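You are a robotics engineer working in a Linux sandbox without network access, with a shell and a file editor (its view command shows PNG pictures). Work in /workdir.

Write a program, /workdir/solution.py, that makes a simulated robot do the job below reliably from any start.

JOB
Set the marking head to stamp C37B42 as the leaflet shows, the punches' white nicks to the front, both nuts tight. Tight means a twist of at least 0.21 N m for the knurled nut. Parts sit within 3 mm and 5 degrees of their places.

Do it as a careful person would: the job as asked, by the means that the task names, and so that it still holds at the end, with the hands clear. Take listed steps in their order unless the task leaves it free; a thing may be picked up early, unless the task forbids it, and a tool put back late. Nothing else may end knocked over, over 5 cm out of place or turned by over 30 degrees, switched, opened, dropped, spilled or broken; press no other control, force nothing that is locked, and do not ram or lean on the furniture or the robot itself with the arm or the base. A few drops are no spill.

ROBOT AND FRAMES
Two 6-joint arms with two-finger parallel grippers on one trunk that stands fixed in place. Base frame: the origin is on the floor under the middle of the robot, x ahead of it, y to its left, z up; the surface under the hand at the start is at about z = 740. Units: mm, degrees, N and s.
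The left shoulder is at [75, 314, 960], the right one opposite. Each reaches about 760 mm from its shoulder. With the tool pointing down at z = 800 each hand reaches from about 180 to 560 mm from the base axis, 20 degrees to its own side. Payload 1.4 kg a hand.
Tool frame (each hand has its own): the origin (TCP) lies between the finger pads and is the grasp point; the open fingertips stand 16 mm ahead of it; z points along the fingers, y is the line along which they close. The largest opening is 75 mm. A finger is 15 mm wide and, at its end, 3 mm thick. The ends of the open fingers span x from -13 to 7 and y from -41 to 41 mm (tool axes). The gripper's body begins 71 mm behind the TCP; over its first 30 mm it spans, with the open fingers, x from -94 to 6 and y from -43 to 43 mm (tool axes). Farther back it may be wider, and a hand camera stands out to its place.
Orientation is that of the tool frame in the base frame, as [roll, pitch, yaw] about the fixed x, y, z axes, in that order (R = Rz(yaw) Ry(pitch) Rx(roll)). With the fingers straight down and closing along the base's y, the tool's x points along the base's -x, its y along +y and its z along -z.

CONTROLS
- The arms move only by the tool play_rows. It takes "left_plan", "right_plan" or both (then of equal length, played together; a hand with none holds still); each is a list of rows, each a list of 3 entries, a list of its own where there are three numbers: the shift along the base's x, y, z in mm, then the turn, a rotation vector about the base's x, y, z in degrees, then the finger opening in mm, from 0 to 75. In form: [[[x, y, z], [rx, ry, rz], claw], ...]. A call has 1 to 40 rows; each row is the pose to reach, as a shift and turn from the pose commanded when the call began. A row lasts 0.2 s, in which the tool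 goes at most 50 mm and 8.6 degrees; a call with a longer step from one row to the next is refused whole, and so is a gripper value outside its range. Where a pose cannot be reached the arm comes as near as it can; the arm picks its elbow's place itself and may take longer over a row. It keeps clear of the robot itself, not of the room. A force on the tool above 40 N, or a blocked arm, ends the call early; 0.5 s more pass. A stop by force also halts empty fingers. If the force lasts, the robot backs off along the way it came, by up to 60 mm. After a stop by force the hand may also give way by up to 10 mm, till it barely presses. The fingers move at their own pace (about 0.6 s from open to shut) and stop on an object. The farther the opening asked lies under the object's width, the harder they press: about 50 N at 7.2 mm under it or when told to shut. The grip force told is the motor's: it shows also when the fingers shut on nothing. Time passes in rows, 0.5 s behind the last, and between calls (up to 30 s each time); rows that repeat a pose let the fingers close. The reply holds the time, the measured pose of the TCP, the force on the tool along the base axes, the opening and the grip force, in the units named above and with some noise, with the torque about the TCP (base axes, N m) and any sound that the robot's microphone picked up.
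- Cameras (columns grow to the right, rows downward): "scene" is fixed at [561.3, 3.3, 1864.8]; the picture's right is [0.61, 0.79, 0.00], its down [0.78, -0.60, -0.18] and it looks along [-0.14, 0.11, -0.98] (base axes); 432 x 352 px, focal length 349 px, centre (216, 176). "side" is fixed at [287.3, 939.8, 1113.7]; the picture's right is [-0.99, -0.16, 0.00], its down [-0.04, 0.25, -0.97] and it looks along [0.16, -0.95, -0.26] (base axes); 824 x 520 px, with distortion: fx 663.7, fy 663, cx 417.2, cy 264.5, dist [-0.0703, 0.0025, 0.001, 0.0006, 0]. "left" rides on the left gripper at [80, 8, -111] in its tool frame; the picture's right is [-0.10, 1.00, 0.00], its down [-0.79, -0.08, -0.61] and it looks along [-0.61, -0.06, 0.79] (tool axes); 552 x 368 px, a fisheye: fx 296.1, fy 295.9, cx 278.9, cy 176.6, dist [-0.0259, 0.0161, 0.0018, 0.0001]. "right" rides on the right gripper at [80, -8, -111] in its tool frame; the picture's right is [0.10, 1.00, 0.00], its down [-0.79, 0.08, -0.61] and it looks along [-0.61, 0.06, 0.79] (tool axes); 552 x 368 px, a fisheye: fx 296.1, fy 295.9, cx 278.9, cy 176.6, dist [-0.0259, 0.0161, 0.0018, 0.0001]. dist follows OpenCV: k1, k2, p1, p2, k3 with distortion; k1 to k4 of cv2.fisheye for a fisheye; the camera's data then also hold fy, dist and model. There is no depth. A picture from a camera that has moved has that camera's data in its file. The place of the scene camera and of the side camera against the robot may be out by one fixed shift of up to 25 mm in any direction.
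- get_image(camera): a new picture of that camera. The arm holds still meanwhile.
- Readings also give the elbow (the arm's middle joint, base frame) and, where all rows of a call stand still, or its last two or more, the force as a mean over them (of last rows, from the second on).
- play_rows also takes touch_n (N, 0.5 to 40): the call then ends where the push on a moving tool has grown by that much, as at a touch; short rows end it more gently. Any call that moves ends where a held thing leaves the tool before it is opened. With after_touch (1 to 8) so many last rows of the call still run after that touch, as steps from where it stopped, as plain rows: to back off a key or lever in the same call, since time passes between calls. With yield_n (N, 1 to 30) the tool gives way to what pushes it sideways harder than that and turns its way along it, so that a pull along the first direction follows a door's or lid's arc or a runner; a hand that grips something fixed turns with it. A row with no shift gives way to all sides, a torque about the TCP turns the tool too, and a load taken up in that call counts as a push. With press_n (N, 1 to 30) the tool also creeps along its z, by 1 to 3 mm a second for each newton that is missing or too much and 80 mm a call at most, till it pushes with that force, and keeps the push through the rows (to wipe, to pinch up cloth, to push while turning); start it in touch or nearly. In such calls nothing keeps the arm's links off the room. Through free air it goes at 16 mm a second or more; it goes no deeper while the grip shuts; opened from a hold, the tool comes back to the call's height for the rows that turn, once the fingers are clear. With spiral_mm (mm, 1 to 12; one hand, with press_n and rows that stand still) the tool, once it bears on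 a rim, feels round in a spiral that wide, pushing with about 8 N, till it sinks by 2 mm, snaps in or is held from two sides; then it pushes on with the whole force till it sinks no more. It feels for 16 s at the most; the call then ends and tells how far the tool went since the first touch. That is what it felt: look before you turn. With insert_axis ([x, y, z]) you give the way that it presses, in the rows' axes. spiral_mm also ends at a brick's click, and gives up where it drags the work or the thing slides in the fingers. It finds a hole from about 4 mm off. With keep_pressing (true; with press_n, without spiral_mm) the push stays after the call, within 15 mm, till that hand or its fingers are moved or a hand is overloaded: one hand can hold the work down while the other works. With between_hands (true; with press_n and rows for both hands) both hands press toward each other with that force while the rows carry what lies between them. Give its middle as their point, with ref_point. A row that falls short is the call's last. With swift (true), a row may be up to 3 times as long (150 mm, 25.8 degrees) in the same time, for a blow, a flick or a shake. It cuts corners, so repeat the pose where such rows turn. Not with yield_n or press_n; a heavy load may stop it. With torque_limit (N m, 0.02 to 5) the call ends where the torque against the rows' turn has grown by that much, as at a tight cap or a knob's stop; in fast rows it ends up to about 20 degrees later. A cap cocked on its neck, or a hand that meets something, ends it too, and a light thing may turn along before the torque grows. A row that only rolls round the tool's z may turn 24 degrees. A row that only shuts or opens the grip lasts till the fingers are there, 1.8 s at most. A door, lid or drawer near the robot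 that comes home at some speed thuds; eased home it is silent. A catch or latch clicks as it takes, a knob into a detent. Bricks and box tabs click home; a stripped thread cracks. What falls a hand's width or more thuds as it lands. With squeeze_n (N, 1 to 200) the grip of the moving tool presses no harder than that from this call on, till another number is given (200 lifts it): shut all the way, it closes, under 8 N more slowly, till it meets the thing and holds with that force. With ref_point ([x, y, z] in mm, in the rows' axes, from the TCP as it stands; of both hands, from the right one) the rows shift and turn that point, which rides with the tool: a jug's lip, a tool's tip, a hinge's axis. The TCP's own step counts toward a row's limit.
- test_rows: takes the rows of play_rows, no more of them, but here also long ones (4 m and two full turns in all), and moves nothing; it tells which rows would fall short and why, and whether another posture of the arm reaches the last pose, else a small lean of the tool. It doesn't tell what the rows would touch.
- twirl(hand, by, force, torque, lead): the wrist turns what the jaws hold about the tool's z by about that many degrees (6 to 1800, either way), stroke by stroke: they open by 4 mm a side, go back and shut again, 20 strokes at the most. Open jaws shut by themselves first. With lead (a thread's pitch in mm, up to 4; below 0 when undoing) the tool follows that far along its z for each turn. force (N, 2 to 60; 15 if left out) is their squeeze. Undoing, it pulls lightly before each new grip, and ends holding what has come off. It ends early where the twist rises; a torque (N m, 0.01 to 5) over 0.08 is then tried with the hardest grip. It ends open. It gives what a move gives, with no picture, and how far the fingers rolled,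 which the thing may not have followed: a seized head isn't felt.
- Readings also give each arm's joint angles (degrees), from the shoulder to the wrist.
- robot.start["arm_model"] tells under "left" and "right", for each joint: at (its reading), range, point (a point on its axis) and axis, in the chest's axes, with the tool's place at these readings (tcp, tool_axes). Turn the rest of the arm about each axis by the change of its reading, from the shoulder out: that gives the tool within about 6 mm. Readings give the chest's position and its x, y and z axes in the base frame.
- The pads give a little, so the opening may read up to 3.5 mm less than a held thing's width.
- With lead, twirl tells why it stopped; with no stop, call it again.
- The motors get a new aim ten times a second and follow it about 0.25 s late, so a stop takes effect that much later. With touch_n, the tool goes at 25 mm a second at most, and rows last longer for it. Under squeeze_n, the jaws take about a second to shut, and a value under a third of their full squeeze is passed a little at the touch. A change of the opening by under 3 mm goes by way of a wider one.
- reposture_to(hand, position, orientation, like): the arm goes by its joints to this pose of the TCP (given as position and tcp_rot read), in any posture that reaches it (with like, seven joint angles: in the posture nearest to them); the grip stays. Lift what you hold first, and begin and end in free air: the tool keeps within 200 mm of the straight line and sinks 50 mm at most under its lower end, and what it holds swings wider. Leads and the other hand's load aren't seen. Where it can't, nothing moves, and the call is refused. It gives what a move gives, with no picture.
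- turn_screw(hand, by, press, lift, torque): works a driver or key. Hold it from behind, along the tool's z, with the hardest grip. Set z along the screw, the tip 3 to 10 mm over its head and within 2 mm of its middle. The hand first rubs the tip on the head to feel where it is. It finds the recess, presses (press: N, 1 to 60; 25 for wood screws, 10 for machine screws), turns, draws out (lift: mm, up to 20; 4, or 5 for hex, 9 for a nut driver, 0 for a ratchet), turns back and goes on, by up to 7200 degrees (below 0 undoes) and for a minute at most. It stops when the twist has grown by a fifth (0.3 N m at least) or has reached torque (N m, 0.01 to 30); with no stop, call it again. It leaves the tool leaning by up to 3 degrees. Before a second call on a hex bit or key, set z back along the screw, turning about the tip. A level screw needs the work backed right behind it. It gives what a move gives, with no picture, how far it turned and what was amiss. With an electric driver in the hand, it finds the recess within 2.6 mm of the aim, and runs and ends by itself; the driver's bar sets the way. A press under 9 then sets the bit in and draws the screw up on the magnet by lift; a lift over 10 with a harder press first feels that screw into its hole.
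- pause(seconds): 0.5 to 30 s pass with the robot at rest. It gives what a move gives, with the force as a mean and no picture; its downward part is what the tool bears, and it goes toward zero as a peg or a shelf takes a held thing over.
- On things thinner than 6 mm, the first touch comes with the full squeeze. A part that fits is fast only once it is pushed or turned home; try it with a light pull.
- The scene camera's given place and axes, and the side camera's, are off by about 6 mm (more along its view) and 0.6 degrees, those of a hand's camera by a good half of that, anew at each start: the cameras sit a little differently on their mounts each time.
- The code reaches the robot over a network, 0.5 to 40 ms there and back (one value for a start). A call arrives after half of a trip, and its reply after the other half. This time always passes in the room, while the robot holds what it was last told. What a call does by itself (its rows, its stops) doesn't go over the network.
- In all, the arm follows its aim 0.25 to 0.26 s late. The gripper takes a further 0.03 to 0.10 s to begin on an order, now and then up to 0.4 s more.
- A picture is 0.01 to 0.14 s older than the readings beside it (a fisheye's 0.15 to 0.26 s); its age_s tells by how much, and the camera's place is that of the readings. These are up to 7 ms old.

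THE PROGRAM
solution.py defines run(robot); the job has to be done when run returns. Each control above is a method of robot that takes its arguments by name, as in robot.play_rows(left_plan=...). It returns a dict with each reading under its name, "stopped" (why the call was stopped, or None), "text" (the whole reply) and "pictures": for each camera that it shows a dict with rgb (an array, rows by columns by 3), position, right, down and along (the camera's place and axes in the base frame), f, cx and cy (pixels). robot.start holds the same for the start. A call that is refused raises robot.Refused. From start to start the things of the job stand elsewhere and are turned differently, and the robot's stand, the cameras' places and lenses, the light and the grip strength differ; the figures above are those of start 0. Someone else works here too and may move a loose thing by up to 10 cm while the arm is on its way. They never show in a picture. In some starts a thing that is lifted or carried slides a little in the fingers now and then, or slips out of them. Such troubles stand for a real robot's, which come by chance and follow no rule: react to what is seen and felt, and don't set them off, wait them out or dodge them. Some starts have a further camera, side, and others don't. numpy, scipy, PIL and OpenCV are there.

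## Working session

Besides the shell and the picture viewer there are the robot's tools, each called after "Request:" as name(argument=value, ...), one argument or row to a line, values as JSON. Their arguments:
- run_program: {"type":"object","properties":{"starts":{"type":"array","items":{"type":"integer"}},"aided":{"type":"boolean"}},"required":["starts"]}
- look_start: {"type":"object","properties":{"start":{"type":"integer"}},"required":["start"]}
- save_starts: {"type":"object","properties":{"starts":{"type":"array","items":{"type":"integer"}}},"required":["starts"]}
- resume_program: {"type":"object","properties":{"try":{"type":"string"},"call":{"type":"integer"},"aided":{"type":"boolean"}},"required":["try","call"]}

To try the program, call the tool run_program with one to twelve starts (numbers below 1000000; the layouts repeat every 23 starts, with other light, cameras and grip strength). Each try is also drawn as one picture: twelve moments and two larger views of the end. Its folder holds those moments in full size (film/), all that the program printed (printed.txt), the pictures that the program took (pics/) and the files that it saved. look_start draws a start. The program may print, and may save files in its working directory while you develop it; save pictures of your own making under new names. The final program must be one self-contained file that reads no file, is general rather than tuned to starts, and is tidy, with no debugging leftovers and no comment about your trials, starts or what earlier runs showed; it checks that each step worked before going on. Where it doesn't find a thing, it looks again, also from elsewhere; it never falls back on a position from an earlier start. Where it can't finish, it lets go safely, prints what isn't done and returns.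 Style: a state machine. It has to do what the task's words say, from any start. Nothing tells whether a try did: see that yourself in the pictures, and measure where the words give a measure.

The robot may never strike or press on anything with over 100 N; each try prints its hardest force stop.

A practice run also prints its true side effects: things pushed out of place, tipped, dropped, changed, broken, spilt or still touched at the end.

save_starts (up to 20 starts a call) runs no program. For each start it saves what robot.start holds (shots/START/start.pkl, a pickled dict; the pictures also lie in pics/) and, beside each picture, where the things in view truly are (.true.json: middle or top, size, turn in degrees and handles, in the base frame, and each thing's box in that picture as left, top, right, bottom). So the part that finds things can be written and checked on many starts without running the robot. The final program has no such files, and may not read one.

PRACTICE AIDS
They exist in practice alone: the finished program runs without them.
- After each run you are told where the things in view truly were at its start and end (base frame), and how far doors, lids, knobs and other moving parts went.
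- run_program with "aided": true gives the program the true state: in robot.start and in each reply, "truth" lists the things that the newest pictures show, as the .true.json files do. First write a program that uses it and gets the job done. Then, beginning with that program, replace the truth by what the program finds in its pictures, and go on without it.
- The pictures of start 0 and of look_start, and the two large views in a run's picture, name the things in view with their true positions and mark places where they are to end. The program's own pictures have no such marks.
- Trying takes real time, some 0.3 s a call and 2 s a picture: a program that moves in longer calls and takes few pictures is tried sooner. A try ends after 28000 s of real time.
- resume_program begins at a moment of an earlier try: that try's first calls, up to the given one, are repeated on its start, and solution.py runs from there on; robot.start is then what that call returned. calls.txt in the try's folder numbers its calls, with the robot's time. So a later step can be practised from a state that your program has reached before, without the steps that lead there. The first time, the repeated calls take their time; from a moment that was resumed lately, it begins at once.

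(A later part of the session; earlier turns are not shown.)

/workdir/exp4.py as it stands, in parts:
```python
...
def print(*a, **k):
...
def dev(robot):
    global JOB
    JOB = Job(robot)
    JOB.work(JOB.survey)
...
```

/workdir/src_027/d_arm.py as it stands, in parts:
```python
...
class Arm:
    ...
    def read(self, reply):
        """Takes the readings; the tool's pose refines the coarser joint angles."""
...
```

Request:
run_program(
  starts=[47,48,49,50,51,52,53,54,55,56,57,58],
  aided=true,
)

```text
start 47: the program ran to its end; ended at 1134 s after 587 calls; force stops 0; side effects: none; picture: runs/027_start47/film.png
truly, at the start (base frame, mm): letter c punch middle [556.0, 246.0, 770.0], turned -76.0 degrees; figure three punch middle [596.0, 298.0, 770.0], turned -76.0 degrees; figure seven punch middle [526.0, 363.0, 770.0], turned -76.0 degrees; letter b punch middle [546.0, 285.0, 770.0], turned -76.0 degrees; figure four punch middle [606.0, 259.0, 770.0], turned -76.0 degrees; figure two punch middle [587.0, 337.0, 770.0], turned -76.0 degrees; stripper plate middle [587.0, -274.0, 758.0], turned -89.0 degrees; buffer sleeve middle [400.0, -330.0, 748.0], turned -73.0 degrees; buffer sleeve middle [490.0, -121.0, 748.0], turned 62.0 degrees; knurled nut middle [423.0, -269.0, 747.0], turned 51.0 degrees; knurled nut middle [496.0, -240.0, 747.0], turned -66.0 degrees; figure eight punch middle [536.0, 324.0, 770.0], turned -76.0 degrees; figure one punch middle [577.0, 375.0, 770.0], turned -76.0 degrees; type block middle [571.0, 292.0, 750.0], turned -76.0 degrees
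truly, at the end (base frame, mm): letter c punch middle [505.0, -49.0, 808.0], turned -90.0 degrees; figure three punch middle [505.0, -29.0, 808.0], turned -90.0 degrees; figure seven punch middle [505.0, -9.0, 808.0], turned -90.0 degrees; letter b punch middle [505.0, 10.0, 808.0], turned -90.0 degrees; figure four punch middle [505.0, 30.0, 808.0], turned -90.0 degrees; figure two punch middle [505.0, 49.0, 808.0], turned -91.0 degrees; stripper plate middle [504.0, 0.0, 826.0], turned -90.0 degrees; buffer sleeve middle [505.0, -81.0, 814.0], turned -73.0 degrees; buffer sleeve middle [504.0, 82.0, 814.0], turned 61.0 degrees; knurled nut middle [505.0, -82.0, 837.0], turned 89.0 degrees; knurled nut middle [505.0, 82.0, 837.0], turned -128.0 degrees; figure eight punch middle [536.0, 324.0, 770.0], turned -76.0 degrees; figure one punch middle [577.0, 375.0, 770.0], turned -76.0 degrees; type block middle [571.0, 292.0, 750.0], turned -76.0 degrees
The head is set to C37B42, and both nuts are tight.

start 48: the program ran to its end; ended at 1095 s after 564 calls; force stops 0; side effects: none; picture: runs/027_start48/film.png
truly, at the start (base frame, mm): letter c punch middle [411.0, 302.0, 770.0], turned -114.0 degrees; figure three punch middle [474.0, 317.0, 770.0], turned -114.0 degrees; figure seven punch middle [459.0, 412.0, 770.0], turned -114.0 degrees; letter b punch middle [427.0, 338.0, 770.0], turned -114.0 degrees; figure four punch middle [458.0, 281.0, 770.0], turned -114.0 degrees; figure two punch middle [491.0, 354.0, 770.0], turned -114.0 degrees; stripper plate middle [578.0, -98.0, 758.0], turned -85.0 degrees; buffer sleeve middle [404.0, 89.0, 748.0], turned -169.0 degrees; buffer sleeve middle [426.0, -34.0, 748.0],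 turned 23.0 degrees; knurled nut middle [409.0, -208.0, 747.0], turned -55.0 degrees; knurled nut middle [477.0, -284.0, 747.0], turned -113.0 degrees; figure eight punch middle [443.0, 375.0, 770.0], turned -114.0 degrees; letter h punch middle [394.0, 265.0, 770.0], turned -114.0 degrees; figure one punch middle [507.0, 390.0, 770.0], turned -114.0 degrees; type block middle [451.0, 328.0, 750.0], turned -114.0 degrees; plate rest middle [578.0, -98.0, 747.0], turned -85.0 degrees
truly, at the end (base frame, mm): letter c punch middle [505.0, 51.0, 808.0], turned -90.0 degrees; figure three punch middle [505.0, 71.0, 808.0], turned -89.0 degrees; figure seven punch middle [505.0, 90.0, 808.0], turned -90.0 degrees; letter b punch middle [505.0, 110.0, 808.0], turned -90.0 degrees; figure four punch middle [505.0, 130.0, 808.0], turned -90.0 degrees; figure two punch middle [505.0, 149.0, 808.0], turned -91.0 degrees; stripper plate middle [505.0, 100.0, 826.0], turned -90.0 degrees; buffer sleeve middle [505.0, 182.0, 814.0], turned -140.0 degrees; buffer sleeve middle [505.0, 18.0, 814.0], turned 26.0 degrees; knurled nut middle [505.0, 182.0, 837.0], turned -6.0 degrees; knurled nut middle [505.0, 18.0, 837.0], turned -74.0 degrees; letter h punch middle [394.0, 265.0, 770.0], turned -114.0 degrees; figure eight punch middle [443.0, 375.0, 770.0], turned -114.0 degrees; type block middle [450.0, 328.0, 750.0], turned -114.0 degrees; figure five punch middle [442.0, 244.0, 770.0], turned -114.0 degrees; figure one punch middle [507.0, 390.0, 770.0], turned -114.0 degrees
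The head is set to C37B42, and both nuts are tight.

start 49: the program ran to its end; ended at 1369 s after 689 calls; force stops 0; side effects: none; picture: runs/027_start49/film.png
truly, at the start (base frame, mm): letter c punch middle [475.0, 238.0, 770.0], turned -84.0 degrees; figure three punch middle [522.0, 283.0, 770.0], turned -84.0 degrees; figure seven punch middle [462.0, 357.0, 770.0], turned -84.0 degrees; letter b punch middle [470.0, 277.0, 770.0], turned -84.0 degrees; figure four punch middle [526.0, 243.0, 770.0], turned -84.0 degrees; figure two punch middle [518.0, 323.0, 770.0], turned -84.0 degrees; stripper plate middle [612.0, -180.0, 758.0], turned -75.0 degrees; buffer sleeve middle [731.0, -309.0, 748.0], turned 129.0 degrees; buffer sleeve middle [375.0, 60.0, 748.0], turned 55.0 degrees; knurled nut middle [432.0, -159.0, 747.0], turned -126.0 degrees; knurled nut middle [398.0, -230.0, 747.0], turned 15.0 degrees; figure eight punch middle [466.0, 317.0, 770.0], turned -84.0 degrees; figure one punch middle [514.0, 362.0, 770.0], turned -84.0 degrees; type block middle [496.0, 280.0, 750.0], turned -84.0 degrees
truly, at the end (base frame, mm): letter c punch middle [505.0, -49.0, 808.0], turned -90.0 degrees; figure three punch middle [505.0, -29.0, 808.0], turned -90.0 degrees; figure seven punch middle [505.0, -9.0, 808.0], turned -90.0 degrees; letter b punch middle [505.0, 10.0, 808.0], turned -90.0 degrees; figure four punch middle [505.0, 30.0, 808.0], turned -90.0 degrees; figure two punch middle [505.0, 49.0, 808.0], turned -90.0 degrees; stripper plate middle [505.0, -1.0, 826.0], turned -89.0 degrees; buffer sleeve middle [505.0, -82.0, 814.0], turned 139.0 degrees; buffer sleeve middle [505.0, 82.0, 814.0], turned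 86.0 degrees; knurled nut middle [505.0, 82.0, 837.0], turned -98.0 degrees; knurled nut middle [505.0, -82.0, 837.0], turned 39.0 degrees; figure eight punch middle [466.0, 317.0, 770.0], turned -84.0 degrees; figure one punch middle [513.0, 363.0, 770.0], turned -84.0 degrees; type block middle [496.0, 280.0, 750.0], turned -84.0 degrees; letter h punch middle [479.0, 198.0, 770.0], turned -84.0 degrees; figure five punch middle [531.0, 203.0, 770.0], turned -84.0 degrees
The head is set to C37B42, and both nuts are tight.

start 50: the program ran to its end; ended at 1224 s after 612 calls; force stops 0; side effects: none; picture: runs/027_start50/film.png
truly, at the start (base frame, mm): letter c punch middle [460.0, 206.0, 770.0], turned -53.0 degrees; figure three punch middle [477.0, 270.0, 770.0], turned -53.0 degrees; figure seven punch middle [387.0, 302.0, 770.0], turned -53.0 degrees; letter b punch middle [436.0, 238.0, 770.0], turned -53.0 degrees; figure four punch middle [501.0, 238.0, 770.0], turned -53.0 degrees; figure two punch middle [453.0, 302.0, 770.0], turned -53.0 degrees; stripper plate middle [608.0, -268.0, 758.0], turned -87.0 degrees; buffer sleeve middle [610.0, 173.0, 748.0], turned 41.0 degrees; buffer sleeve middle [676.0, 25.0, 748.0], turned 162.0 degrees; knurled nut middle [488.0, -158.0, 747.0], turned -85.0 degrees; knurled nut middle [490.0, -319.0, 747.0], turned -58.0 degrees; figure one punch middle [429.0, 333.0, 770.0], turned -53.0 degrees; figure eight punch middle [412.0, 270.0, 770.0], turned -53.0 degrees; type block middle [457.0, 254.0, 750.0], turned -53.0 degrees; letter h punch middle [484.0, 175.0, 770.0], turned -53.0 degrees; figure five punch middle [526.0, 206.0, 770.0], turned -53.0 degrees
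truly, at the end (base frame, mm): letter c punch middle [505.0, -49.0, 808.0], turned -90.0 degrees; figure three punch middle [505.0, -29.0, 808.0], turned -90.0 degrees; figure seven punch middle [505.0, -9.0, 808.0], turned -90.0 degrees; letter b punch middle [505.0, 10.0, 808.0], turned -90.0 degrees; figure four punch middle [505.0, 30.0, 808.0], turned -90.0 degrees; figure two punch middle [505.0, 49.0, 808.0], turned -90.0 degrees; stripper plate middle [505.0, 0.0, 826.0], turned -90.0 degrees; buffer sleeve middle [505.0, 82.0, 814.0], turned 23.0 degrees; buffer sleeve middle [505.0, -82.0, 814.0], turned 122.0 degrees; knurled nut middle [505.0, 82.0, 837.0], turned -26.0 degrees; knurled nut middle [505.0, -82.0, 837.0], turned -33.0 degrees; figure one punch middle [429.0, 333.0, 770.0], turned -53.0 degrees; figure eight punch middle [411.0, 270.0, 770.0], turned -53.0 degrees; type block middle [456.0, 254.0, 750.0], turned -53.0 degrees; letter h punch middle [484.0, 175.0, 770.0], turned -53.0 degrees; figure five punch middle [526.0, 206.0, 770.0], turned -53.0 degrees
The head is set to C37B42, and both nuts are tight.

start 51: the program ran to its end; ended at 1274 s after 639 calls; force stops 0; side effects: none; picture: runs/027_start51/film.png
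truly, at the start (base frame, mm): letter c punch middle [488.0, 144.0, 770.0], turned -83.0 degrees; figure three punch middle [535.0, 190.0, 770.0], turned -83.0 degrees; figure seven punch middle [474.0, 263.0, 770.0], turned -83.0 degrees; letter b punch middle [484.0, 184.0, 770.0], turned -83.0 degrees; figure four punch middle [540.0, 150.0, 770.0], turned -83.0 degrees; figure two punch middle [531.0, 229.0, 770.0], turned -83.0 degrees; stripper plate middle [645.0, -310.0, 758.0], turned -98.0 degrees; buffer sleeve middle [586.0, 40.0, 748.0], turned 56.0 degrees; buffer sleeve middle [621.0, -137.0, 748.0], turned 110.0 degrees; knurled nut middle [508.0, -367.0, 747.0], turned -99.0 degrees; knurled nut middle [388.0, -409.0, 747.0], turned -103.0 degrees; figure eight punch middle [479.0, 223.0, 770.0], turned -83.0 degrees; figure one punch middle [526.0, 269.0, 770.0], turned -83.0 degrees; letter h punch middle [493.0, 104.0, 770.0], turned -83.0 degrees; type block middle [509.0, 187.0, 750.0], turned -83.0 degrees; figure five punch middle [545.0, 110.0, 770.0], turned -83.0 degrees
truly, at the end (base frame, mm): letter c punch middle [505.0, -149.0, 808.0], turned -90.0 degrees; figure three punch middle [505.0, -129.0, 808.0], turned -90.0 degrees; figure seven punch middle [505.0, -110.0, 808.0], turned -90.0 degrees; letter b punch middle [505.0, -90.0, 808.0], turned -90.0 degrees; figure four punch middle [505.0, -70.0, 808.0], turned -90.0 degrees; figure two punch middle [505.0, -51.0, 808.0], turned -90.0 degrees; stripper plate middle [505.0, -99.0, 826.0], turned -90.0 degrees; buffer sleeve middle [505.0, -18.0, 814.0], turned 47.0 degrees; buffer sleeve middle [505.0, -182.0, 814.0], turned 73.0 degrees; knurled nut middle [505.0,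 -18.0, 837.0], turned -57.0 degrees; knurled nut middle [505.0, -182.0, 837.0], turned -65.0 degrees; figure eight punch middle [479.0, 223.0, 770.0], turned -83.0 degrees; figure one punch middle [526.0, 269.0, 770.0], turned -83.0 degrees; type block middle [509.0, 187.0, 750.0], turned -83.0 degrees
The head is set to C37B42, and both nuts are tight.

start 52: the program ran to its end; ended at 1139 s after 574 calls; force stops 0; side effects: none; picture: runs/027_start52/film.png
truly, at the start (base frame, mm): letter c punch middle [516.0, 119.0, 770.0], turned -87.0 degrees; figure three punch middle [566.0, 161.0, 770.0], turned -87.0 degrees; figure seven punch middle [510.0, 239.0, 770.0], turned -87.0 degrees; letter b punch middle [514.0, 159.0, 770.0], turned -87.0 degrees; figure four punch middle [568.0, 121.0, 770.0], turned -87.0 degrees; figure two punch middle [564.0, 201.0, 770.0], turned -87.0 degrees; stripper plate middle [618.0, -311.0, 758.0], turned -64.0 degrees; buffer sleeve middle [476.0, -382.0, 748.0], turned 45.0 degrees; buffer sleeve middle [583.0, -97.0, 748.0], turned -116.0 degrees; knurled nut middle [492.0, -228.0, 747.0], turned -59.0 degrees; knurled nut middle [417.0, -319.0, 747.0], turned 100.0 degrees; figure eight punch middle [512.0, 199.0, 770.0], turned -87.0 degrees; figure one punch middle [562.0, 241.0, 770.0], turned -87.0 degrees
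truly, at the end (base frame, mm): letter c punch middle [505.0, -99.0, 808.0], turned -90.0 degrees; figure three punch middle [505.0, -79.0, 808.0], turned -90.0 degrees; figure seven punch middle [505.0, -59.0, 808.0], turned -90.0 degrees; letter b punch middle [505.0, -40.0, 808.0], turned -90.0 degrees; figure four punch middle [505.0, -20.0, 808.0], turned -90.0 degrees; figure two punch middle [505.0, -1.0, 808.0], turned -90.0 degrees; stripper plate middle [505.0, -50.0, 826.0], turned -90.0 degrees; buffer sleeve middle [505.0, -132.0, 814.0], turned 57.0 degrees; buffer sleeve middle [504.0, 32.0, 814.0], turned -71.0 degrees; knurled nut middle [505.0, 32.0, 837.0], turned -29.0 degrees; knurled nut middle [505.0, -132.0, 837.0], turned 129.0 degrees; figure eight punch middle [512.0, 199.0, 770.0], turned -87.0 degrees; figure one punch middle [562.0, 241.0, 770.0], turned -87.0 degrees
The head is set to C37B42, and both nuts are tight.

start 53: the program ran to its end; ended at 1207 s after 608 calls; force stops 0; side effects: none; picture: runs/027_start53/film.png
truly, at the start (base frame, mm): letter c punch middle [527.0, 235.0, 770.0], turned -76.0 degrees; figure three punch middle [568.0, 286.0, 770.0], turned -76.0 degrees; figure seven punch middle [498.0, 351.0, 770.0], turned -76.0 degrees; letter b punch middle [518.0, 274.0, 770.0], turned -76.0 degrees; figure four punch middle [578.0, 248.0, 770.0], turned -76.0 degrees; figure two punch middle [558.0, 325.0, 770.0], turned -76.0 degrees; stripper plate middle [583.0, -206.0, 758.0], turned -98.0 degrees; buffer sleeve middle [444.0, -215.0, 748.0], turned -106.0 degrees; buffer sleeve middle [474.0, -81.0, 748.0], turned -83.0 degrees; knurled nut middle [494.0, -273.0, 747.0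], turned -122.0 degrees; knurled nut middle [417.0, -265.0, 747.0], turned 102.0 degrees; figure eight punch middle [508.0, 312.0, 770.0], turned -76.0 degrees; figure one punch middle [549.0, 364.0, 770.0], turned -76.0 degrees; type block middle [543.0, 280.0, 750.0], turned -76.0 degrees
truly, at the end (base frame, mm): letter c punch middle [505.0, 1.0, 808.0], turned -90.0 degrees; figure three punch middle [505.0, 21.0, 808.0], turned -90.0 degrees; figure seven punch middle [505.0, 40.0, 808.0], turned -90.0 degrees; letter b punch middle [505.0, 60.0, 808.0], turned -90.0 degrees; figure four punch middle [505.0, 80.0, 808.0], turned -90.0 degrees; figure two punch middle [505.0, 99.0, 808.0], turned -90.0 degrees; stripper plate middle [504.0, 50.0, 826.0], turned -90.0 degrees; buffer sleeve middle [506.0, -32.0, 814.0], turned -75.0 degrees; buffer sleeve middle [505.0, 132.0, 814.0], turned -87.0 degrees; knurled nut middle [505.0, -32.0, 837.0], turned -79.0 degrees; knurled nut middle [505.0, 132.0, 837.0], turned 171.0 degrees; figure eight punch middle [508.0, 312.0, 770.0], turned -76.0 degrees; figure one punch middle [548.0, 364.0, 770.0], turned -76.0 degrees; type block middle [543.0, 280.0, 750.0], turned -76.0 degrees; letter h punch middle [537.0, 196.0, 770.0], turned -76.0 degrees
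The head is set to C37B42, and both nuts are tight.

start 54: the program ran to its end; ended at 1448 s after 760 calls; force stops 0; side effects: none; picture: runs/027_start54/film.png
truly, at the start (base frame, mm): letter c punch middle [423.0, 207.0, 770.0], turned -94.0 degrees; figure three punch middle [478.0, 243.0, 770.0], turned -94.0 degrees; figure seven punch middle [431.0, 326.0, 770.0], turned -94.0 degrees; letter b punch middle [426.0, 247.0, 770.0], turned -94.0 degrees; figure four punch middle [475.0, 203.0, 770.0], turned -94.0 degrees; figure two punch middle [480.0, 283.0, 770.0], turned -94.0 degrees; stripper plate middle [606.0, -214.0, 758.0], turned -71.0 degrees; buffer sleeve middle [402.0, -4.0, 748.0], turned 25.0 degrees; buffer sleeve middle [585.0, 99.0, 748.0], turned -108.0 degrees; knurled nut middle [362.0, -271.0, 747.0], turned 167.0 degrees; knurled nut middle [606.0, -371.0, 747.0], turned -67.0 degrees; figure eight punch middle [428.0, 287.0, 770.0], turned -94.0 degrees; figure one punch middle [483.0, 323.0, 770.0], turned -94.0 degrees; type block middle [452.0, 245.0, 750.0], turned -94.0 degrees; letter h punch middle [421.0, 167.0, 770.0], turned -94.0 degrees; figure five punch middle [473.0, 163.0, 770.0], turned -94.0 degrees
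truly, at the end (base frame, mm): letter c punch middle [505.0, -49.0, 808.0], turned -90.0 degrees; figure three punch middle [505.0, -29.0, 808.0], turned -90.0 degrees; figure seven punch middle [505.0, -9.0, 808.0], turned -90.0 degrees; letter b punch middle [505.0, 10.0, 808.0], turned -90.0 degrees; figure four punch middle [505.0, 30.0, 808.0], turned -90.0 degrees; figure two punch middle [505.0, 49.0, 808.0], turned -90.0 degrees; stripper plate middle [506.0, 1.0, 826.0], turned -90.0 degrees; buffer sleeve middle [505.0, -82.0, 814.0], turned -5.0 degrees; buffer sleeve middle [505.0, 82.0, 814.0], turned -123.0 degrees; knurled nut middle [505.0, 82.0, 837.0], turned -133.0 degrees; knurled nut middle [505.0, -82.0, 837.0], turned -36.0 degrees; figure eight punch middle [428.0, 287.0, 770.0], turned -94.0 degrees; figure one punch middle [483.0, 323.0, 770.0], turned -94.0 degrees; type block middle [452.0, 245.0, 750.0], turned -94.0 degrees; letter h punch middle [420.0, 167.0, 770.0], turned -94.0 degrees; figure five punch middle [472.0, 163.0, 770.0], turned -94.0 degrees
The head is set to C37B42, and both nuts are tight.

start 55: the program ran to its end; ended at 1935 s after 973 calls; force stops 0; side effects: none; picture: runs/027_start55/film.png
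truly, at the start (base frame, mm): letter c punch middle [464.0, 218.0, 770.0], turned -54.0 degrees; figure three punch middle [483.0, 281.0, 770.0], turned -54.0 degrees; figure seven punch middle [394.0, 316.0, 770.0], turned -54.0 degrees; letter b punch middle [440.0, 251.0, 770.0], turned -54.0 degrees; figure four punch middle [506.0, 248.0, 770.0], turned -54.0 degrees; figure two punch middle [459.0, 313.0, 770.0], turned -54.0 degrees; stripper plate middle [600.0, -235.0, 758.0], turned -96.0 degrees; buffer sleeve middle [643.0, -61.0, 748.0], turned -61.0 degrees; buffer sleeve middle [708.0, -144.0, 748.0], turned 12.0 degrees; knurled nut middle [358.0, -72.0, 747.0], turned 89.0 degrees; knurled nut middle [399.0, -301.0, 747.0], turned 77.0 degrees; figure one punch middle [436.0, 346.0, 770.0], turned -54.0 degrees; figure eight punch middle [417.0, 283.0, 770.0], turned -54.0 degrees; type block middle [461.0, 266.0, 750.0], turned -54.0 degrees; plate rest middle [600.0, -235.0, 747.0], turned -96.0 degrees; letter h punch middle [487.0, 186.0, 770.0], turned -54.0 degrees
truly, at the end (base frame, mm): letter c punch middle [505.0, 1.0, 808.0], turned -90.0 degrees; figure three punch middle [505.0, 21.0, 808.0], turned -90.0 degrees; figure seven punch middle [505.0, 41.0, 808.0], turned -90.0 degrees; letter b punch middle [505.0, 60.0, 808.0], turned -90.0 degrees; figure four punch middle [505.0, 80.0, 808.0], turned -90.0 degrees; figure two punch middle [505.0, 99.0, 808.0], turned -90.0 degrees; stripper plate middle [504.0, 49.0, 826.0], turned -90.0 degrees; buffer sleeve middle [505.0, -32.0, 814.0], turned -41.0 degrees; buffer sleeve middle [505.0, 132.0, 814.0], turned 83.0 degrees; knurled nut middle [505.0, 132.0, 837.0], turned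 101.0 degrees; knurled nut middle [505.0, -32.0, 837.0], turned 103.0 degrees; figure eight punch middle [417.0, 283.0, 770.0], turned -54.0 degrees; figure one punch middle [436.0, 346.0, 770.0], turned -54.0 degrees; type block middle [461.0, 266.0, 750.0], turned -54.0 degrees; letter h punch middle [487.0, 186.0, 770.0], turned -54.0 degrees; figure five punch middle [529.0, 216.0, 770.0], turned -54.0 degrees
Not done: nut.

start 56: the program ran to its end; ended at 1084 s after 559 calls; force stops 0; side effects: none; picture: runs/027_start56/film.png
truly, at the start (base frame, mm): letter c punch middle [501.0, 128.0, 770.0], turned -67.0 degrees; figure three punch middle [533.0, 185.0, 770.0], turned -67.0 degrees; figure seven punch middle [455.0, 239.0, 770.0], turned -67.0 degrees; letter b punch middle [485.0, 165.0, 770.0], turned -67.0 degrees; figure four punch middle [549.0, 149.0, 770.0], turned -67.0 degrees; figure two punch middle [518.0, 222.0, 770.0], turned -67.0 degrees; stripper plate middle [611.0, -332.0, 758.0], turned -119.0 degrees; buffer sleeve middle [370.0, -62.0, 748.0], turned 73.0 degrees; buffer sleeve middle [324.0, -165.0, 748.0], turned -82.0 degrees; knurled nut middle [375.0, -280.0, 747.0], turned -76.0 degrees; knurled nut middle [438.0, -473.0, 747.0], turned -155.0 degrees; figure one punch middle [503.0, 259.0, 770.0], turned -67.0 degrees; figure eight punch middle [470.0, 202.0, 770.0], turned -67.0 degrees; plate rest middle [611.0, -332.0, 747.0], turned -119.0 degrees; type block middle [509.0, 175.0, 750.0], turned -67.0 degrees; letter h punch middle [516.0, 92.0, 770.0], turned -67.0 degrees
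truly, at the end (base frame, mm): letter c punch middle [505.0, -149.0, 808.0], turned -90.0 degrees; figure three punch middle [505.0, -129.0, 808.0], turned -90.0 degrees; figure seven punch middle [505.0, -110.0, 808.0], turned -90.0 degrees; letter b punch middle [505.0, -90.0, 808.0], turned -90.0 degrees; figure four punch middle [505.0, -70.0, 808.0], turned -90.0 degrees; figure two punch middle [505.0, -51.0, 808.0], turned -90.0 degrees; stripper plate middle [505.0, -100.0, 826.0], turned -90.0 degrees; buffer sleeve middle [505.0, -18.0, 814.0], turned 92.0 degrees; buffer sleeve middle [505.0, -182.0, 814.0], turned -122.0 degrees; knurled nut middle [505.0, -18.0, 837.0], turned -34.0 degrees; knurled nut middle [505.0, -182.0, 837.0], turned -109.0 degrees; figure eight punch middle [470.0, 202.0, 770.0], turned -67.0 degrees; figure one punch middle [502.0, 259.0, 770.0], turned -67.0 degrees; type block middle [509.0, 175.0, 750.0], turned -67.0 degrees
The head is set to C37B42, and both nuts are tight.

start 57: the program ran to its end; ended at 1051 s after 544 calls; force stops 0; side effects: none; picture: runs/027_start57/film.png
truly, at the start (base frame, mm): letter c punch middle [437.0, 154.0, 770.0], turned -83.0 degrees; figure three punch middle [483.0, 200.0, 770.0], turned -83.0 degrees; figure seven punch middle [421.0, 273.0, 770.0], turned -83.0 degrees; letter b punch middle [432.0, 193.0, 770.0], turned -83.0 degrees; figure four punch middle [488.0, 160.0, 770.0], turned -83.0 degrees; figure two punch middle [478.0, 240.0, 770.0], turned -83.0 degrees; stripper plate middle [615.0, -213.0, 758.0], turned -89.0 degrees; buffer sleeve middle [563.0, 199.0, 748.0], turned -125.0 degrees; buffer sleeve middle [649.0, -61.0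, 748.0], turned 54.0 degrees; knurled nut middle [462.0, -282.0, 747.0], turned -4.0 degrees; knurled nut middle [509.0, -360.0, 747.0], turned 77.0 degrees; figure one punch middle [473.0, 279.0, 770.0], turned -83.0 degrees; figure eight punch middle [426.0, 233.0, 770.0], turned -83.0 degrees; type block middle [457.0, 197.0, 750.0], turned -83.0 degrees
truly, at the end (base frame, mm): letter c punch middle [505.0, -49.0, 808.0], turned -90.0 degrees; figure three punch middle [505.0, -29.0, 808.0], turned -90.0 degrees; figure seven punch middle [505.0, -10.0, 808.0], turned -90.0 degrees; letter b punch middle [505.0, 10.0, 808.0], turned -90.0 degrees; figure four punch middle [505.0, 30.0, 808.0], turned -90.0 degrees; figure two punch middle [505.0, 49.0, 808.0], turned -90.0 degrees; stripper plate middle [505.0, 0.0, 826.0], turned -90.0 degrees; buffer sleeve middle [505.0, 82.0, 814.0], turned -124.0 degrees; buffer sleeve middle [505.0, -82.0, 814.0], turned 53.0 degrees; knurled nut middle [505.0, 82.0, 837.0], turned 29.0 degrees; knurled nut middle [505.0, -82.0, 837.0], turned 109.0 degrees; figure eight punch middle [426.0, 233.0, 770.0], turned -83.0 degrees; figure one punch middle [473.0, 279.0, 770.0], turned -83.0 degrees; type block middle [457.0, 197.0, 750.0], turned -83.0 degrees; letter h punch middle [442.0, 114.0, 770.0], turned -83.0 degrees; figure five punch middle [493.0, 121.0, 770.0], turned -83.0 degrees
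The head is set to C37B42, and both nuts are tight.

start 58: the program ran to its end; ended at 1160 s after 592 calls; force stops 0; side effects: none; picture: runs/027_start58/film.png
truly, at the start (base frame, mm): letter c punch middle [401.0, 188.0, 770.0], turned -105.0 degrees; figure three punch middle [462.0, 213.0, 770.0], turned -105.0 degrees; figure seven punch middle [432.0, 304.0, 770.0], turned -105.0 degrees; letter b punch middle [412.0, 227.0, 770.0], turned -105.0 degrees; figure four punch middle [452.0, 175.0, 770.0], turned -105.0 degrees; figure two punch middle [472.0, 252.0, 770.0], turned -105.0 degrees; stripper plate middle [601.0, -279.0, 758.0], turned -84.0 degrees; buffer sleeve middle [599.0, 17.0, 748.0], turned -81.0 degrees; buffer sleeve middle [402.0, -395.0, 748.0], turned -89.0 degrees; knurled nut middle [506.0, -191.0, 747.0], turned -108.0 degrees; knurled nut middle [530.0, -441.0, 747.0], turned 51.0 degrees; letter h punch middle [391.0, 149.0, 770.0], turned -105.0 degrees; figure five punch middle [441.0, 136.0, 770.0], turned -105.0 degrees; type block middle [437.0, 220.0, 750.0], turned -105.0 degrees; figure eight punch middle [422.0, 265.0, 770.0], turned -105.0 degrees; figure one punch middle [483.0, 291.0, 770.0], turned -105.0 degrees
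truly, at the end (base frame, mm): letter c punch middle [505.0, -49.0, 808.0], turned -90.0 degrees; figure three punch middle [505.0, -29.0, 808.0], turned -90.0 degrees; figure seven punch middle [505.0, -9.0, 808.0], turned -90.0 degrees; letter b punch middle [505.0, 10.0, 808.0], turned -90.0 degrees; figure four punch middle [505.0, 30.0, 808.0], turned -90.0 degrees; figure two punch middle [505.0, 49.0, 808.0], turned -90.0 degrees; stripper plate middle [505.0, 0.0, 826.0], turned -90.0 degrees; buffer sleeve middle [504.0, 83.0, 814.0], turned -58.0 degrees; buffer sleeve middle [505.0, -82.0, 814.0], turned -66.0 degrees; knurled nut middle [505.0, 82.0, 837.0], turned -89.0 degrees; knurled nut middle [505.0, -82.0, 837.0], turned 103.0 degrees; figure eight punch middle [422.0, 265.0, 770.0], turned -105.0 degrees; figure one punch middle [482.0, 291.0, 770.0], turned -105.0 degrees; letter h punch middle [391.0, 149.0, 770.0], turned -105.0 degrees; type block middle [437.0, 220.0, 750.0], turned -105.0 degrees; figure five punch middle [441.0, 136.0, 770.0], turned -105.0 degrees
The head is set to C37B42, and both nuts are tight.
```

```bash
cd /workdir; for s in 47 48 49 50 51 52 53 54 55 56 57 58; do echo "== $s"; grep -E "PRINT Setback|NOHEAD|SLID|CRASH" runs/027_start$s/dev.txt | cut -c1-130 | head -12; done; echo; grep -h -E " in [0-9-]" runs/027_*/dev.txt | awk '$4>3.2{print $1,$4}' | head; awk '/screw/{n++} n>=2' runs/027_start55/dev.txt | cut -c1-130 | head -70
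```

```text
== 47
95 157s SLID 0.74 0.95 [1.1 0.19 1.5 0.26 -1.8 -0.01]
== 48
279 487s SLID 0.74 0.88 [-0.25 -1.3 0.52 -0.83 -0.41 -0]
472 855s SLID 0.71 0.93 [-1.4 -0.08 0.85 0.58 -1.7 -0.02]
479 869s SLID 0.67 0.89 [-1.0 -0.24 0.9 -0.11 -1.8 -0]
== 49
99 165s SLID 0.75 0.87 [-0.74 0.34 -0.9 0.77 -1.0 -0.75]
139 233s PRINT Setback: the left arm stopped: stopped in row 3 (left hand): the held thing left the tool; the commanded pose is no
208 383s SLID 0.33 0.91 [4.9 -0.05 4.0 -0.14 -1.8 0.03]
231 421s PRINT Setback: the left arm stopped: stopped in row 10 (left hand): the held thing left the tool; the commanded pose is n
258 472s SLID 0.75 0.93 [2.2 0.21 2.2 0.92 -1.6 -0.16]
293 551s SLID 0.33 0.76 [-0.25 -0.28 -1.2 0.73 -0.37 0]
401 757s SLID 0.76 0.87 [-0.26 -0.88 0.59 -0.3 0.06 -0]
433 824s NOHEAD 0.7 198 0.11
== 50
488 941s SLID 0.86 0.99 [-0.69 0.04 0.56 -0.18 -1.6 0.01]
== 51
46 79s PRINT Setback: the right arm stopped: stopped in row 12 (right hand): the held thing left the tool; the commanded pose is n
107 216s SLID 0.73 0.96 [-1.4 -0.03 0.04 0.22 -1.9 0.45]
340 650s SLID 0.14 0.9 [-1.0 -0.38 -6.5 -1.9 1.7 -0.1]
483 965s SLID 0.69 0.89 [-2.0 -4.5 2.0 -1.4 0.51 -0.01]
486 969s NOHEAD 0.72 104 0.09
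== 52
419 822s NOHEAD 0.53 66 1.9
422 825s NOHEAD 0.62 104 0.5
== 53
142 236s SLID 0.77 0.9 [0.61 0.41 -0.45 0.51 -2.4 0.32]
165 274s SLID 0.79 0.92 [-0.05 -0.11 -0.63 -0.48 -2.8 0.25]
284 523s SLID 0.24 0.82 [0.15 -0.72 -7.1 -3.4 4.2 -0.04]
314 578s SLID 0.77 0.88 [-0.42 -1.5 0.78 -1.2 -0.12 0.01]
566 1121s NOHEAD 1.0 27 0.4
== 54
257 452s SLID 0.69 0.88 [1.5 0.06 0.34 0.06 1.2 -0.23]
276 490s NOHEAD 0.71 54 1.1
281 498s PRINT Setback: the plate is not in its place.
327 586s NOHEAD 0.79 57 3.1
331 592s PRINT Setback: the plate is not in its place.
384 690s PRINT Setback: the plate is not in its place.
463 845s NOHEAD 0.7 145 0.58
470 860s NOHEAD 0.71 189 0.5
477 876s NOHEAD 0.7 189 0.42
491 907s NOHEAD 0.7 189 0.51
505 938s NOHEAD 0.71 189 0.34
== 55
141 234s SLID 0.82 0.92 [1.1 -0.16 0.34 -0.18 -1.8 -0.79]
208 382s PRINT Setback: the sleeve is not where it was.
334 620s SLID 0.81 0.91 [-0.18 -1.0 0.08 -0.99 0.02 0]
345 640s SLID 0.59 0.81 [-1.3 -2.8 2.4 0.96 -0.65 -0.01]
352 655s NOHEAD 0.72 205 0.31
363 680s NOHEAD 0.69 201 0.34
385 727s NOHEAD 0.72 193 0.15
614 1232s NOHEAD 0.9 69 4.3
622 1243s PRINT Setback: the nut is not in its place.
784 1573s PRINT Setback: the nut is not in sight.
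826 1654s SLID 0.77 0.91 [0.59 -0.13 -1.2 -0.74 1.3 0.03]
835 1672s SLID 0.54 0.84 [0.61 0.03 -1.3 -0.48 1.9 0.02]
== 56
150 268s SLID 0.81 0.95 [-0.38 0.19 -0.89 -0.02 -0.33 -0.13]
405 778s SLID 0.7 0.81 [-0.5 -1.2 0.46 0.46 -0.19 -0.01]
== 57
248 432s NOHEAD 0.78 89 3.9
251 436s NOHEAD 0.74 98 3.2
402 762s SLID 0.72 0.9 [-0.52 -2.0 0.8 -0.25 -0.21 -0]
== 58
164 275s SLID 0.83 0.93 [1.6 -0.39 0.42 -0.76 -1.8 0.31]
253 438s NOHEAD 0.74 95 3.8

247 3.8
228 3.7
529 1014s screw left 6.0 90.0 -130.0
533 1024s stands nut 0.85 76 9.1 0.68
540 1045s stands nut 0.9 76 8.2 0.82
548 1066s stands nut 0.93 76 7.4 0.66
555 1086s stands nut 0.93 76 6.7 0.65
563 1108s stands nut 0.87 76 5.6 0.63
570 1128s stands nut 0.8 76 5.0 0.79
577 1148s stands nut 0.82 76 4.1 0.75
584 1168s stands nut 0.87 76 3.3 0.76
591 1188s stands nut 0.85 76 2.5 0.77
598 1208s stands nut 0.87 76 1.8 0.71
605 1218s twist -38.7 0.2 0.23 28.8 0.66
606 1219s twist -49.6 0.45 0.48 28.8 0.62
610 1224s stands nut 0.85 76 2.6 0.24
614 1232s NOHEAD 0.9 69 4.3
618 1238s stands nut 0.88 76 2.7 0.53
622 1243s stands nut 0.49 76 0.86 1.7
622 1243s PRINT Setback: the nut is not in its place.
622 1243s TRUTH [[[505.0 132.0 837.0] 130.0 0] [[505.0 -32.0 837.0] 103.0 0]]
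634 1263s make_out nut 3 0.53 228 0.53 [502.0 137.9 839.7] 3.4 0.04
709 1423s make_out nut 3 0.5 165 0.5 [601.1 -243.9 738.7] 113.0 -95.1
784 1573s PRINT Setback: the nut is not in sight.
784 1573s TRUTH [[[505.0 132.0 837.0] 130.0 0] [[505.0 -32.0 837.0] 103.0 0]]
797 1599s make_out nut 3 0.77 228 0.77 [502.1 137.7 839.2] 1.8 0.05
797 1599s plan nut left direct lean 15.0 0 merit 1 0.94 [502.1 137.7 829.0] -22 10
801 1611s locate nut 18 0.84 76 [-0.92 2.6 3.3 0.1 0.23 -0]
805 1617s locate nut 5 0.95 76 [-0.19 -0.42 -0.01 0.14 0.37 -0.01]
806 1618s take [0.95 76] [501.0 139.9 832.3] error [0.21 -0.5 -0.02 0.2 0.09 0] gap 27.5
812 1628s look [0.86 214] part 0.96 45 [-0.01 0.08 0.1 0.01 -0.03 -0] rel [-1.1 -1.8 2.6 -1.3 0.84 0.69]
817 1636s look [0.87 203] part 0.96 45 [-0.02 -0.02 -0.03 -0.01 -0.02 -0] rel [-1.1 -1.5 2.6 -0.69 0.68 -0.11]
818 1640s feel 0 0 [-1.2 -1.4 2.0 -0.54 0.57 0.03] depth 7.2 
819 1646s feel 2 0 [-1.1 -1.5 1.8 -0.52 0.45 0.16] depth 7.4 
821 1647s look [0.85 218] part 0.96 45 [0.01 0 -0.02 -0.06 -0.01 -0] rel [-1.1 -1.6 2.6 -0.46 0.48 0.17]
826 1654s SLID 0.77 0.91 [0.59 -0.13 -1.2 -0.74 1.3 0.03]
826 1654s look [0.85 184] part 0.93 45 [0.25 0.59 -1.2 -1.5 -0.47 -0] rel [-1.5 -5.7 6.8 -1.5 0.87 -0.17]
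827 1658s feel 0 0 [-0.42 -5.2 4.5 -1.3 0.01 0.06] depth 4.7 
828 1664s feel 3 0 [-0.83 -4.8 4.8 -1.1 -0.05 0.02] depth 4.4 
830 1665s look [0.87 155] part 0.92 44 [0 0.02 -0.05 -0.12 0.01 -0] rel [-1.1 -4.8 5.3 -1.2 -0.13 0.04]
835 1672s SLID 0.54 0.84 [0.61 0.03 -1.3 -0.48 1.9 0.02]
835 1672s look [0.87 213] part 0.86 47 [0.1 0.65 -1.2 -2.0 -0.1 -0] rel [-1.5 -8.1 8.5 -2.1 0.31 -0.16]
836 1676s feel 0 0 [-0.79 -7.3 6.3 -1.8 -0.04 -0.4] depth 2.9 
838 1683s pull 6.0 7.2
842 1688s stands nut 0.9 76 2.0 0.23
842 1688s screw left 3.0 90.0 -130.0
846 1699s stands nut 0.73 76 2.3 0.57
849 1706s PRINT Setback: the left arm stopped: stopped in row 14 (left hand): the held thing left the tool; the commanded pose is 
849 1706s TRUTH [[[505.0 132.0 837.0] 111.0 0] [[505.0 -32.0 837.0] 103.0 0]]
853 1711s stands nut 0.88 76 2.7 0.37
853 1711s screw left 3.0 90.0 -130.0
858 1721s stands nut 0.77 76 2.6 0.59
861 1728s PRINT Setback: the left arm stopped: stopped in row 15 (left hand): the held thing left the tool; the commanded pose is 
861 1728s TRUTH [[[505.0 132.0 837.0] 103.0 0] [[505.0 -32.0 837.0] 103.0 0]]
865 1734s stands nut 0.57 37 2.1 0.34
865 1734s screw left 3.0 90.0 -130.0
870 1744s stands nut 0.82 76 2.7 0.45
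873 1750s PRINT Setback: the left arm stopped: stopped in row 13 (left hand): the held thing left the tool; the commanded pose is 
873 1750s TRUTH [[[505.0 132.0 837.0] 103.0 0] [[505.0 -32.0 837.0] 103.0 0]]
877 1756s stands nut 0.9 76 2.6 0.18
877 1756s screw left 3.0 90.0 -130.0
882 1765s stands nut 0.76 76 2.4 0.55
885 1772s PRINT Setback: the left arm stopped: stopped in row 12 (left hand): the held thing left the tool; the commanded pose is 
885 1772s TRUTH [[[505.0 132.0 837.0] 102.0 0] [[505.0 -32.0 837.0] 103.0 0]]
889 1777s stands nut 0.91 76 2.2 0.53
889 1777s screw left 3.0 90.0 -130.0
894 1786s stands nut 0.79 76 2.4 0.51
897 1793s PRINT Setback: the left arm stopped: stopped in row 15 (left hand): the held thing left the tool; the commanded pose is 
897 1793s TRUTH [[[505.0 132.0 837.0] 102.0 0] [[505.0 -32.0 837.0] 103.0 0]]
901 1799s stands nut 0.81 76 2.7 0.22
901 1799s screw left 3.0 90.0 -130.0
906 1808s stands nut 0.74 76 2.6 0.46
```

```bash
cd /workdir && awk '$1>=250 && $1<=440' runs/027_start54/dev.txt | grep -v locate | cut -c1-150; python - <<'E'
import re,glob
out=[]
for f in sorted(glob.glob('runs/02[17]_*/dev.txt')):
    L=open(f).read().splitlines();cur=None
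    for l in L:
        w=l.split()
        if len(w)<3: continue
        if w[2]=='screw': cur=[float(w[5]),float(w[6]),0,None]
        elif cur and w[2]=='stands' or cur and w[2]=='NOHEAD':
            if cur[3] is not None: out.append((round(cur[3]),w[6] if w[2]=='stands' else '-'));cur=None
            else: cur[2]+=1
        elif cur and w[2]=='twist' and float(w[4])>=.42: cur[3]=(cur[2]-1)*(cur[0]-cur[1])+cur[0]-float(w[3])
print(out)
E
```

```text
252 442s take [0.92 162] [617.1 -199.6 749.2] error [1.8 -0.76 -1.3 0.44 0.23 0.7] gap 38.7
257 452s SLID 0.69 0.88 [1.5 0.06 0.34 0.06 1.2 -0.23]
257 452s look [0.97 78] part 0.89 153 [-0.01 1.5 0.34 -1.2 0.1 -0.22] rel [0.58 0.39 41.4 -0.09 -0.23 0.06]
260 456s look [0.91 96] part 0.92 153 [-0.02 0.02 -0.04 -0.08 -0.02 -0.01] rel [1.2 -0.78 23.9 0.46 0.06 0.15]
261 459s feel 0 0 [1.6 -1.1 16.3 -0.17 -0.12 -0.15] depth 0.76 
262 465s feel 2 0 [0.79 -0.84 9.4 -0.3 -0.48 0.03] depth 7.1 
263 467s in -0.63 
267 472s stands plate 0.9 169 7.0 1.1
272 485s stands plate 0.91 171 7.8 1.3
276 490s NOHEAD 0.71 54 1.1
281 498s stands plate 0.83 132 9.2 1.6
281 498s PRINT Setback: the plate is not in its place.
281 498s TRUTH [[[504.0 -1.0 834.0] -90.0 0] [[606.0 -213.0 747.0] -71.0 0]]
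294 523s make_out plate 3 0.88 472 0.88 [513.4 12.8 830.9] 0.93 -88.2
294 523s plan plate right direct lean 21.0 1 merit 0.85 0.95 [513.4 12.8 826.9] 2 0
303 540s take [0.91 160] [512.2 13.2 827.3] error [-0.38 2.6 -0.42 -0.27 -0.21 -0.21] gap 38.7
308 548s look [0.83 104] part 0.89 158 [0.11 -0.23 -0.68 -0.27 -0.68 0.02] rel [1.6 0.24 36.0 -0.51 -1.2 0.06]
311 552s look [0.82 88] part 0.96 158 [-0.04 0.03 -0.06 -0.2 -0.05 0.01] rel [1.1 -0.58 21.9 -0.32 -0.37 -0.23]
312 555s feel 0 0 [1.3 -0.7 14.0 -0.12 -0.36 -0.07] depth 2.7 
313 562s feel 2 0 [1.2 -0.69 8.3 -0.27 -0.42 -0.03] depth 8.3 
314 564s in -2.0 
318 569s stands plate 0.93 170 7.5 0.65
323 581s stands plate 0.93 174 7.7 0.82
327 586s NOHEAD 0.79 57 3.1
331 592s stands plate 0.85 130 7.5 0.87
331 592s PRINT Setback: the plate is not in its place.
331 592s TRUTH [[[504.0 -1.0 834.0] -90.0 0] [[606.0 -213.0 747.0] -71.0 0]]
344 616s make_out plate 3 0.87 476 0.87 [513.5 12.9 831.4] 0.39 91.9
344 616s plan plate right direct lean 21.0 1 merit 0.95 0.95 [513.5 12.9 827.4] 2 0
355 636s take [0.91 165] [512.6 13.1 827.8] error [-0.08 0.42 0.17 -0.03 0.04 -0.01] gap 38.7
360 644s look [0.88 103] part 0.95 158 [0.02 0.22 0.03 -0.32 -0.26 -0.03] rel [3.8 -0.64 40.4 -0.52 -0.41 0.17]
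364 649s look [0.9 88] part 0.91 158 [-0 -0 -0.06 -0.01 -0.02 -0.03] rel [1.0 -1.6 22.9 0.19 0.04 0.02]
365 653s feel 0 0 [0.78 -1.1 14.4 -0.08 -0.24 0.09] depth 2.4 
366 659s feel 2 0 [1.3 -1.0 8.5 -0.28 -0.43 -0.02] depth 8.1 
367 661s in -1.8 
371 666s stands plate 0.95 169 7.4 0.67
376 679s stands plate 0.95 172 7.9 0.82
380 684s stands plate 0.94 159 8.3 0.51
384 690s stands plate 0.84 132 8.3 1.1
384 690s PRINT Setback: the plate is not in its place.
384 690s TRUTH [[[504.0 -1.0 834.0] -90.0 0] [[606.0 -213.0 747.0] -71.0 0]]
397 715s make_out plate 3 0.86 465 0.86 [512.7 12.1 832.3] 1.3 92.6
397 715s plan plate right direct lean 21.0 1 merit 0.74 0.95 [512.7 12.1 828.3] 3 0
406 731s take [0.9 164] [513.6 12.5 828.1] error [-0.4 -0.49 -0.47 0.34 0.1 0.17] gap 38.7
411 738s look [0.85 101] part 0.96 158 [0 0.24 0.02 -0.39 -0.23 -0.15] rel [0.85 -0.32 40.8 0.01 -0.88 0.01]
414 742s look [0.92 88] part 0.94 158 [-0.02 0.02 -0.05 -0.07 -0.04 -0.06] rel [0.39 -1.8 21.9 0.2 -0.1 -0.01]
415 746s feel 0 0 [0.45 -1.3 14.7 0 -0.38 0.12] depth 2.0 
416 752s feel 2 0 [1.7 -0.27 8.9 -0.18 -0.41 0.13] depth 7.7 
417 754s in -2.1 
421 759s stands plate 0.91 168 0.18 0.78
421 759s plan nut right direct lean 27.0 0 merit 0.99 0.93 [622.2 -355.5 738.4] -10 50
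430 775s take [0.73 90] [624.6 -356.6 737.1] error [-1.7 0.1 1.8 -0.06 -0.08 0.13] gap 28.2
435 784s look [0.87 152] part 0.93 61 [0.04 -0 0.05 -0.05 0.01 -0] rel [-0.5 -1.9 32.9 -0.42 0.12 0]
438 788s look [0.81 243] part 0.86 61 [0 -0.01 0.04 -0.05 -0.01 -0] rel [-0.54 -0.33 17.3 0.45 -0.23 0.2]
439 792s feel 0 0 [0.41 -1.7 7.7 -0.16 -0.14 -0.02] depth 1.5 
[(2144, '0.7'), (2164, '1.1'), (2158, '0.65'), (2146, '1.1'), (2146, '1.9'), (2133, '1.4'), (2138, '0.58'), (2162, '0.67'), (2111, '-0.06'), (2079, '1.8'), (2182, '0.99'), (2172, '-'), (2207, '1.4'), (2136, '1.7'), (2107, '1.3'), (2113, '0.51'), (2211, '0.86'), (2141, '1.8'), (2144, '1.4'), (2288, '1.7'), (2166, '0.19'), (2109, '0.78'), (2138, '1.0'), (2133, '1.3'), (2141, '0.92'), (2132, '1.7'), (2124, '0.96'), (2118, '0.78'), (2099, '0.78'), (2151, '0.52'), (2062, '1.5'), (2105, '1.5'), (2132, '-0.02'), (2136, '1.5'), (2113, '1.6'), (2120, '2.6'), (2111, '1.6'), (2141, '0.67'), (2169, '0.41'), (2148, '0.34'), (2163, '0.98'), (2119, '1.8')]
```

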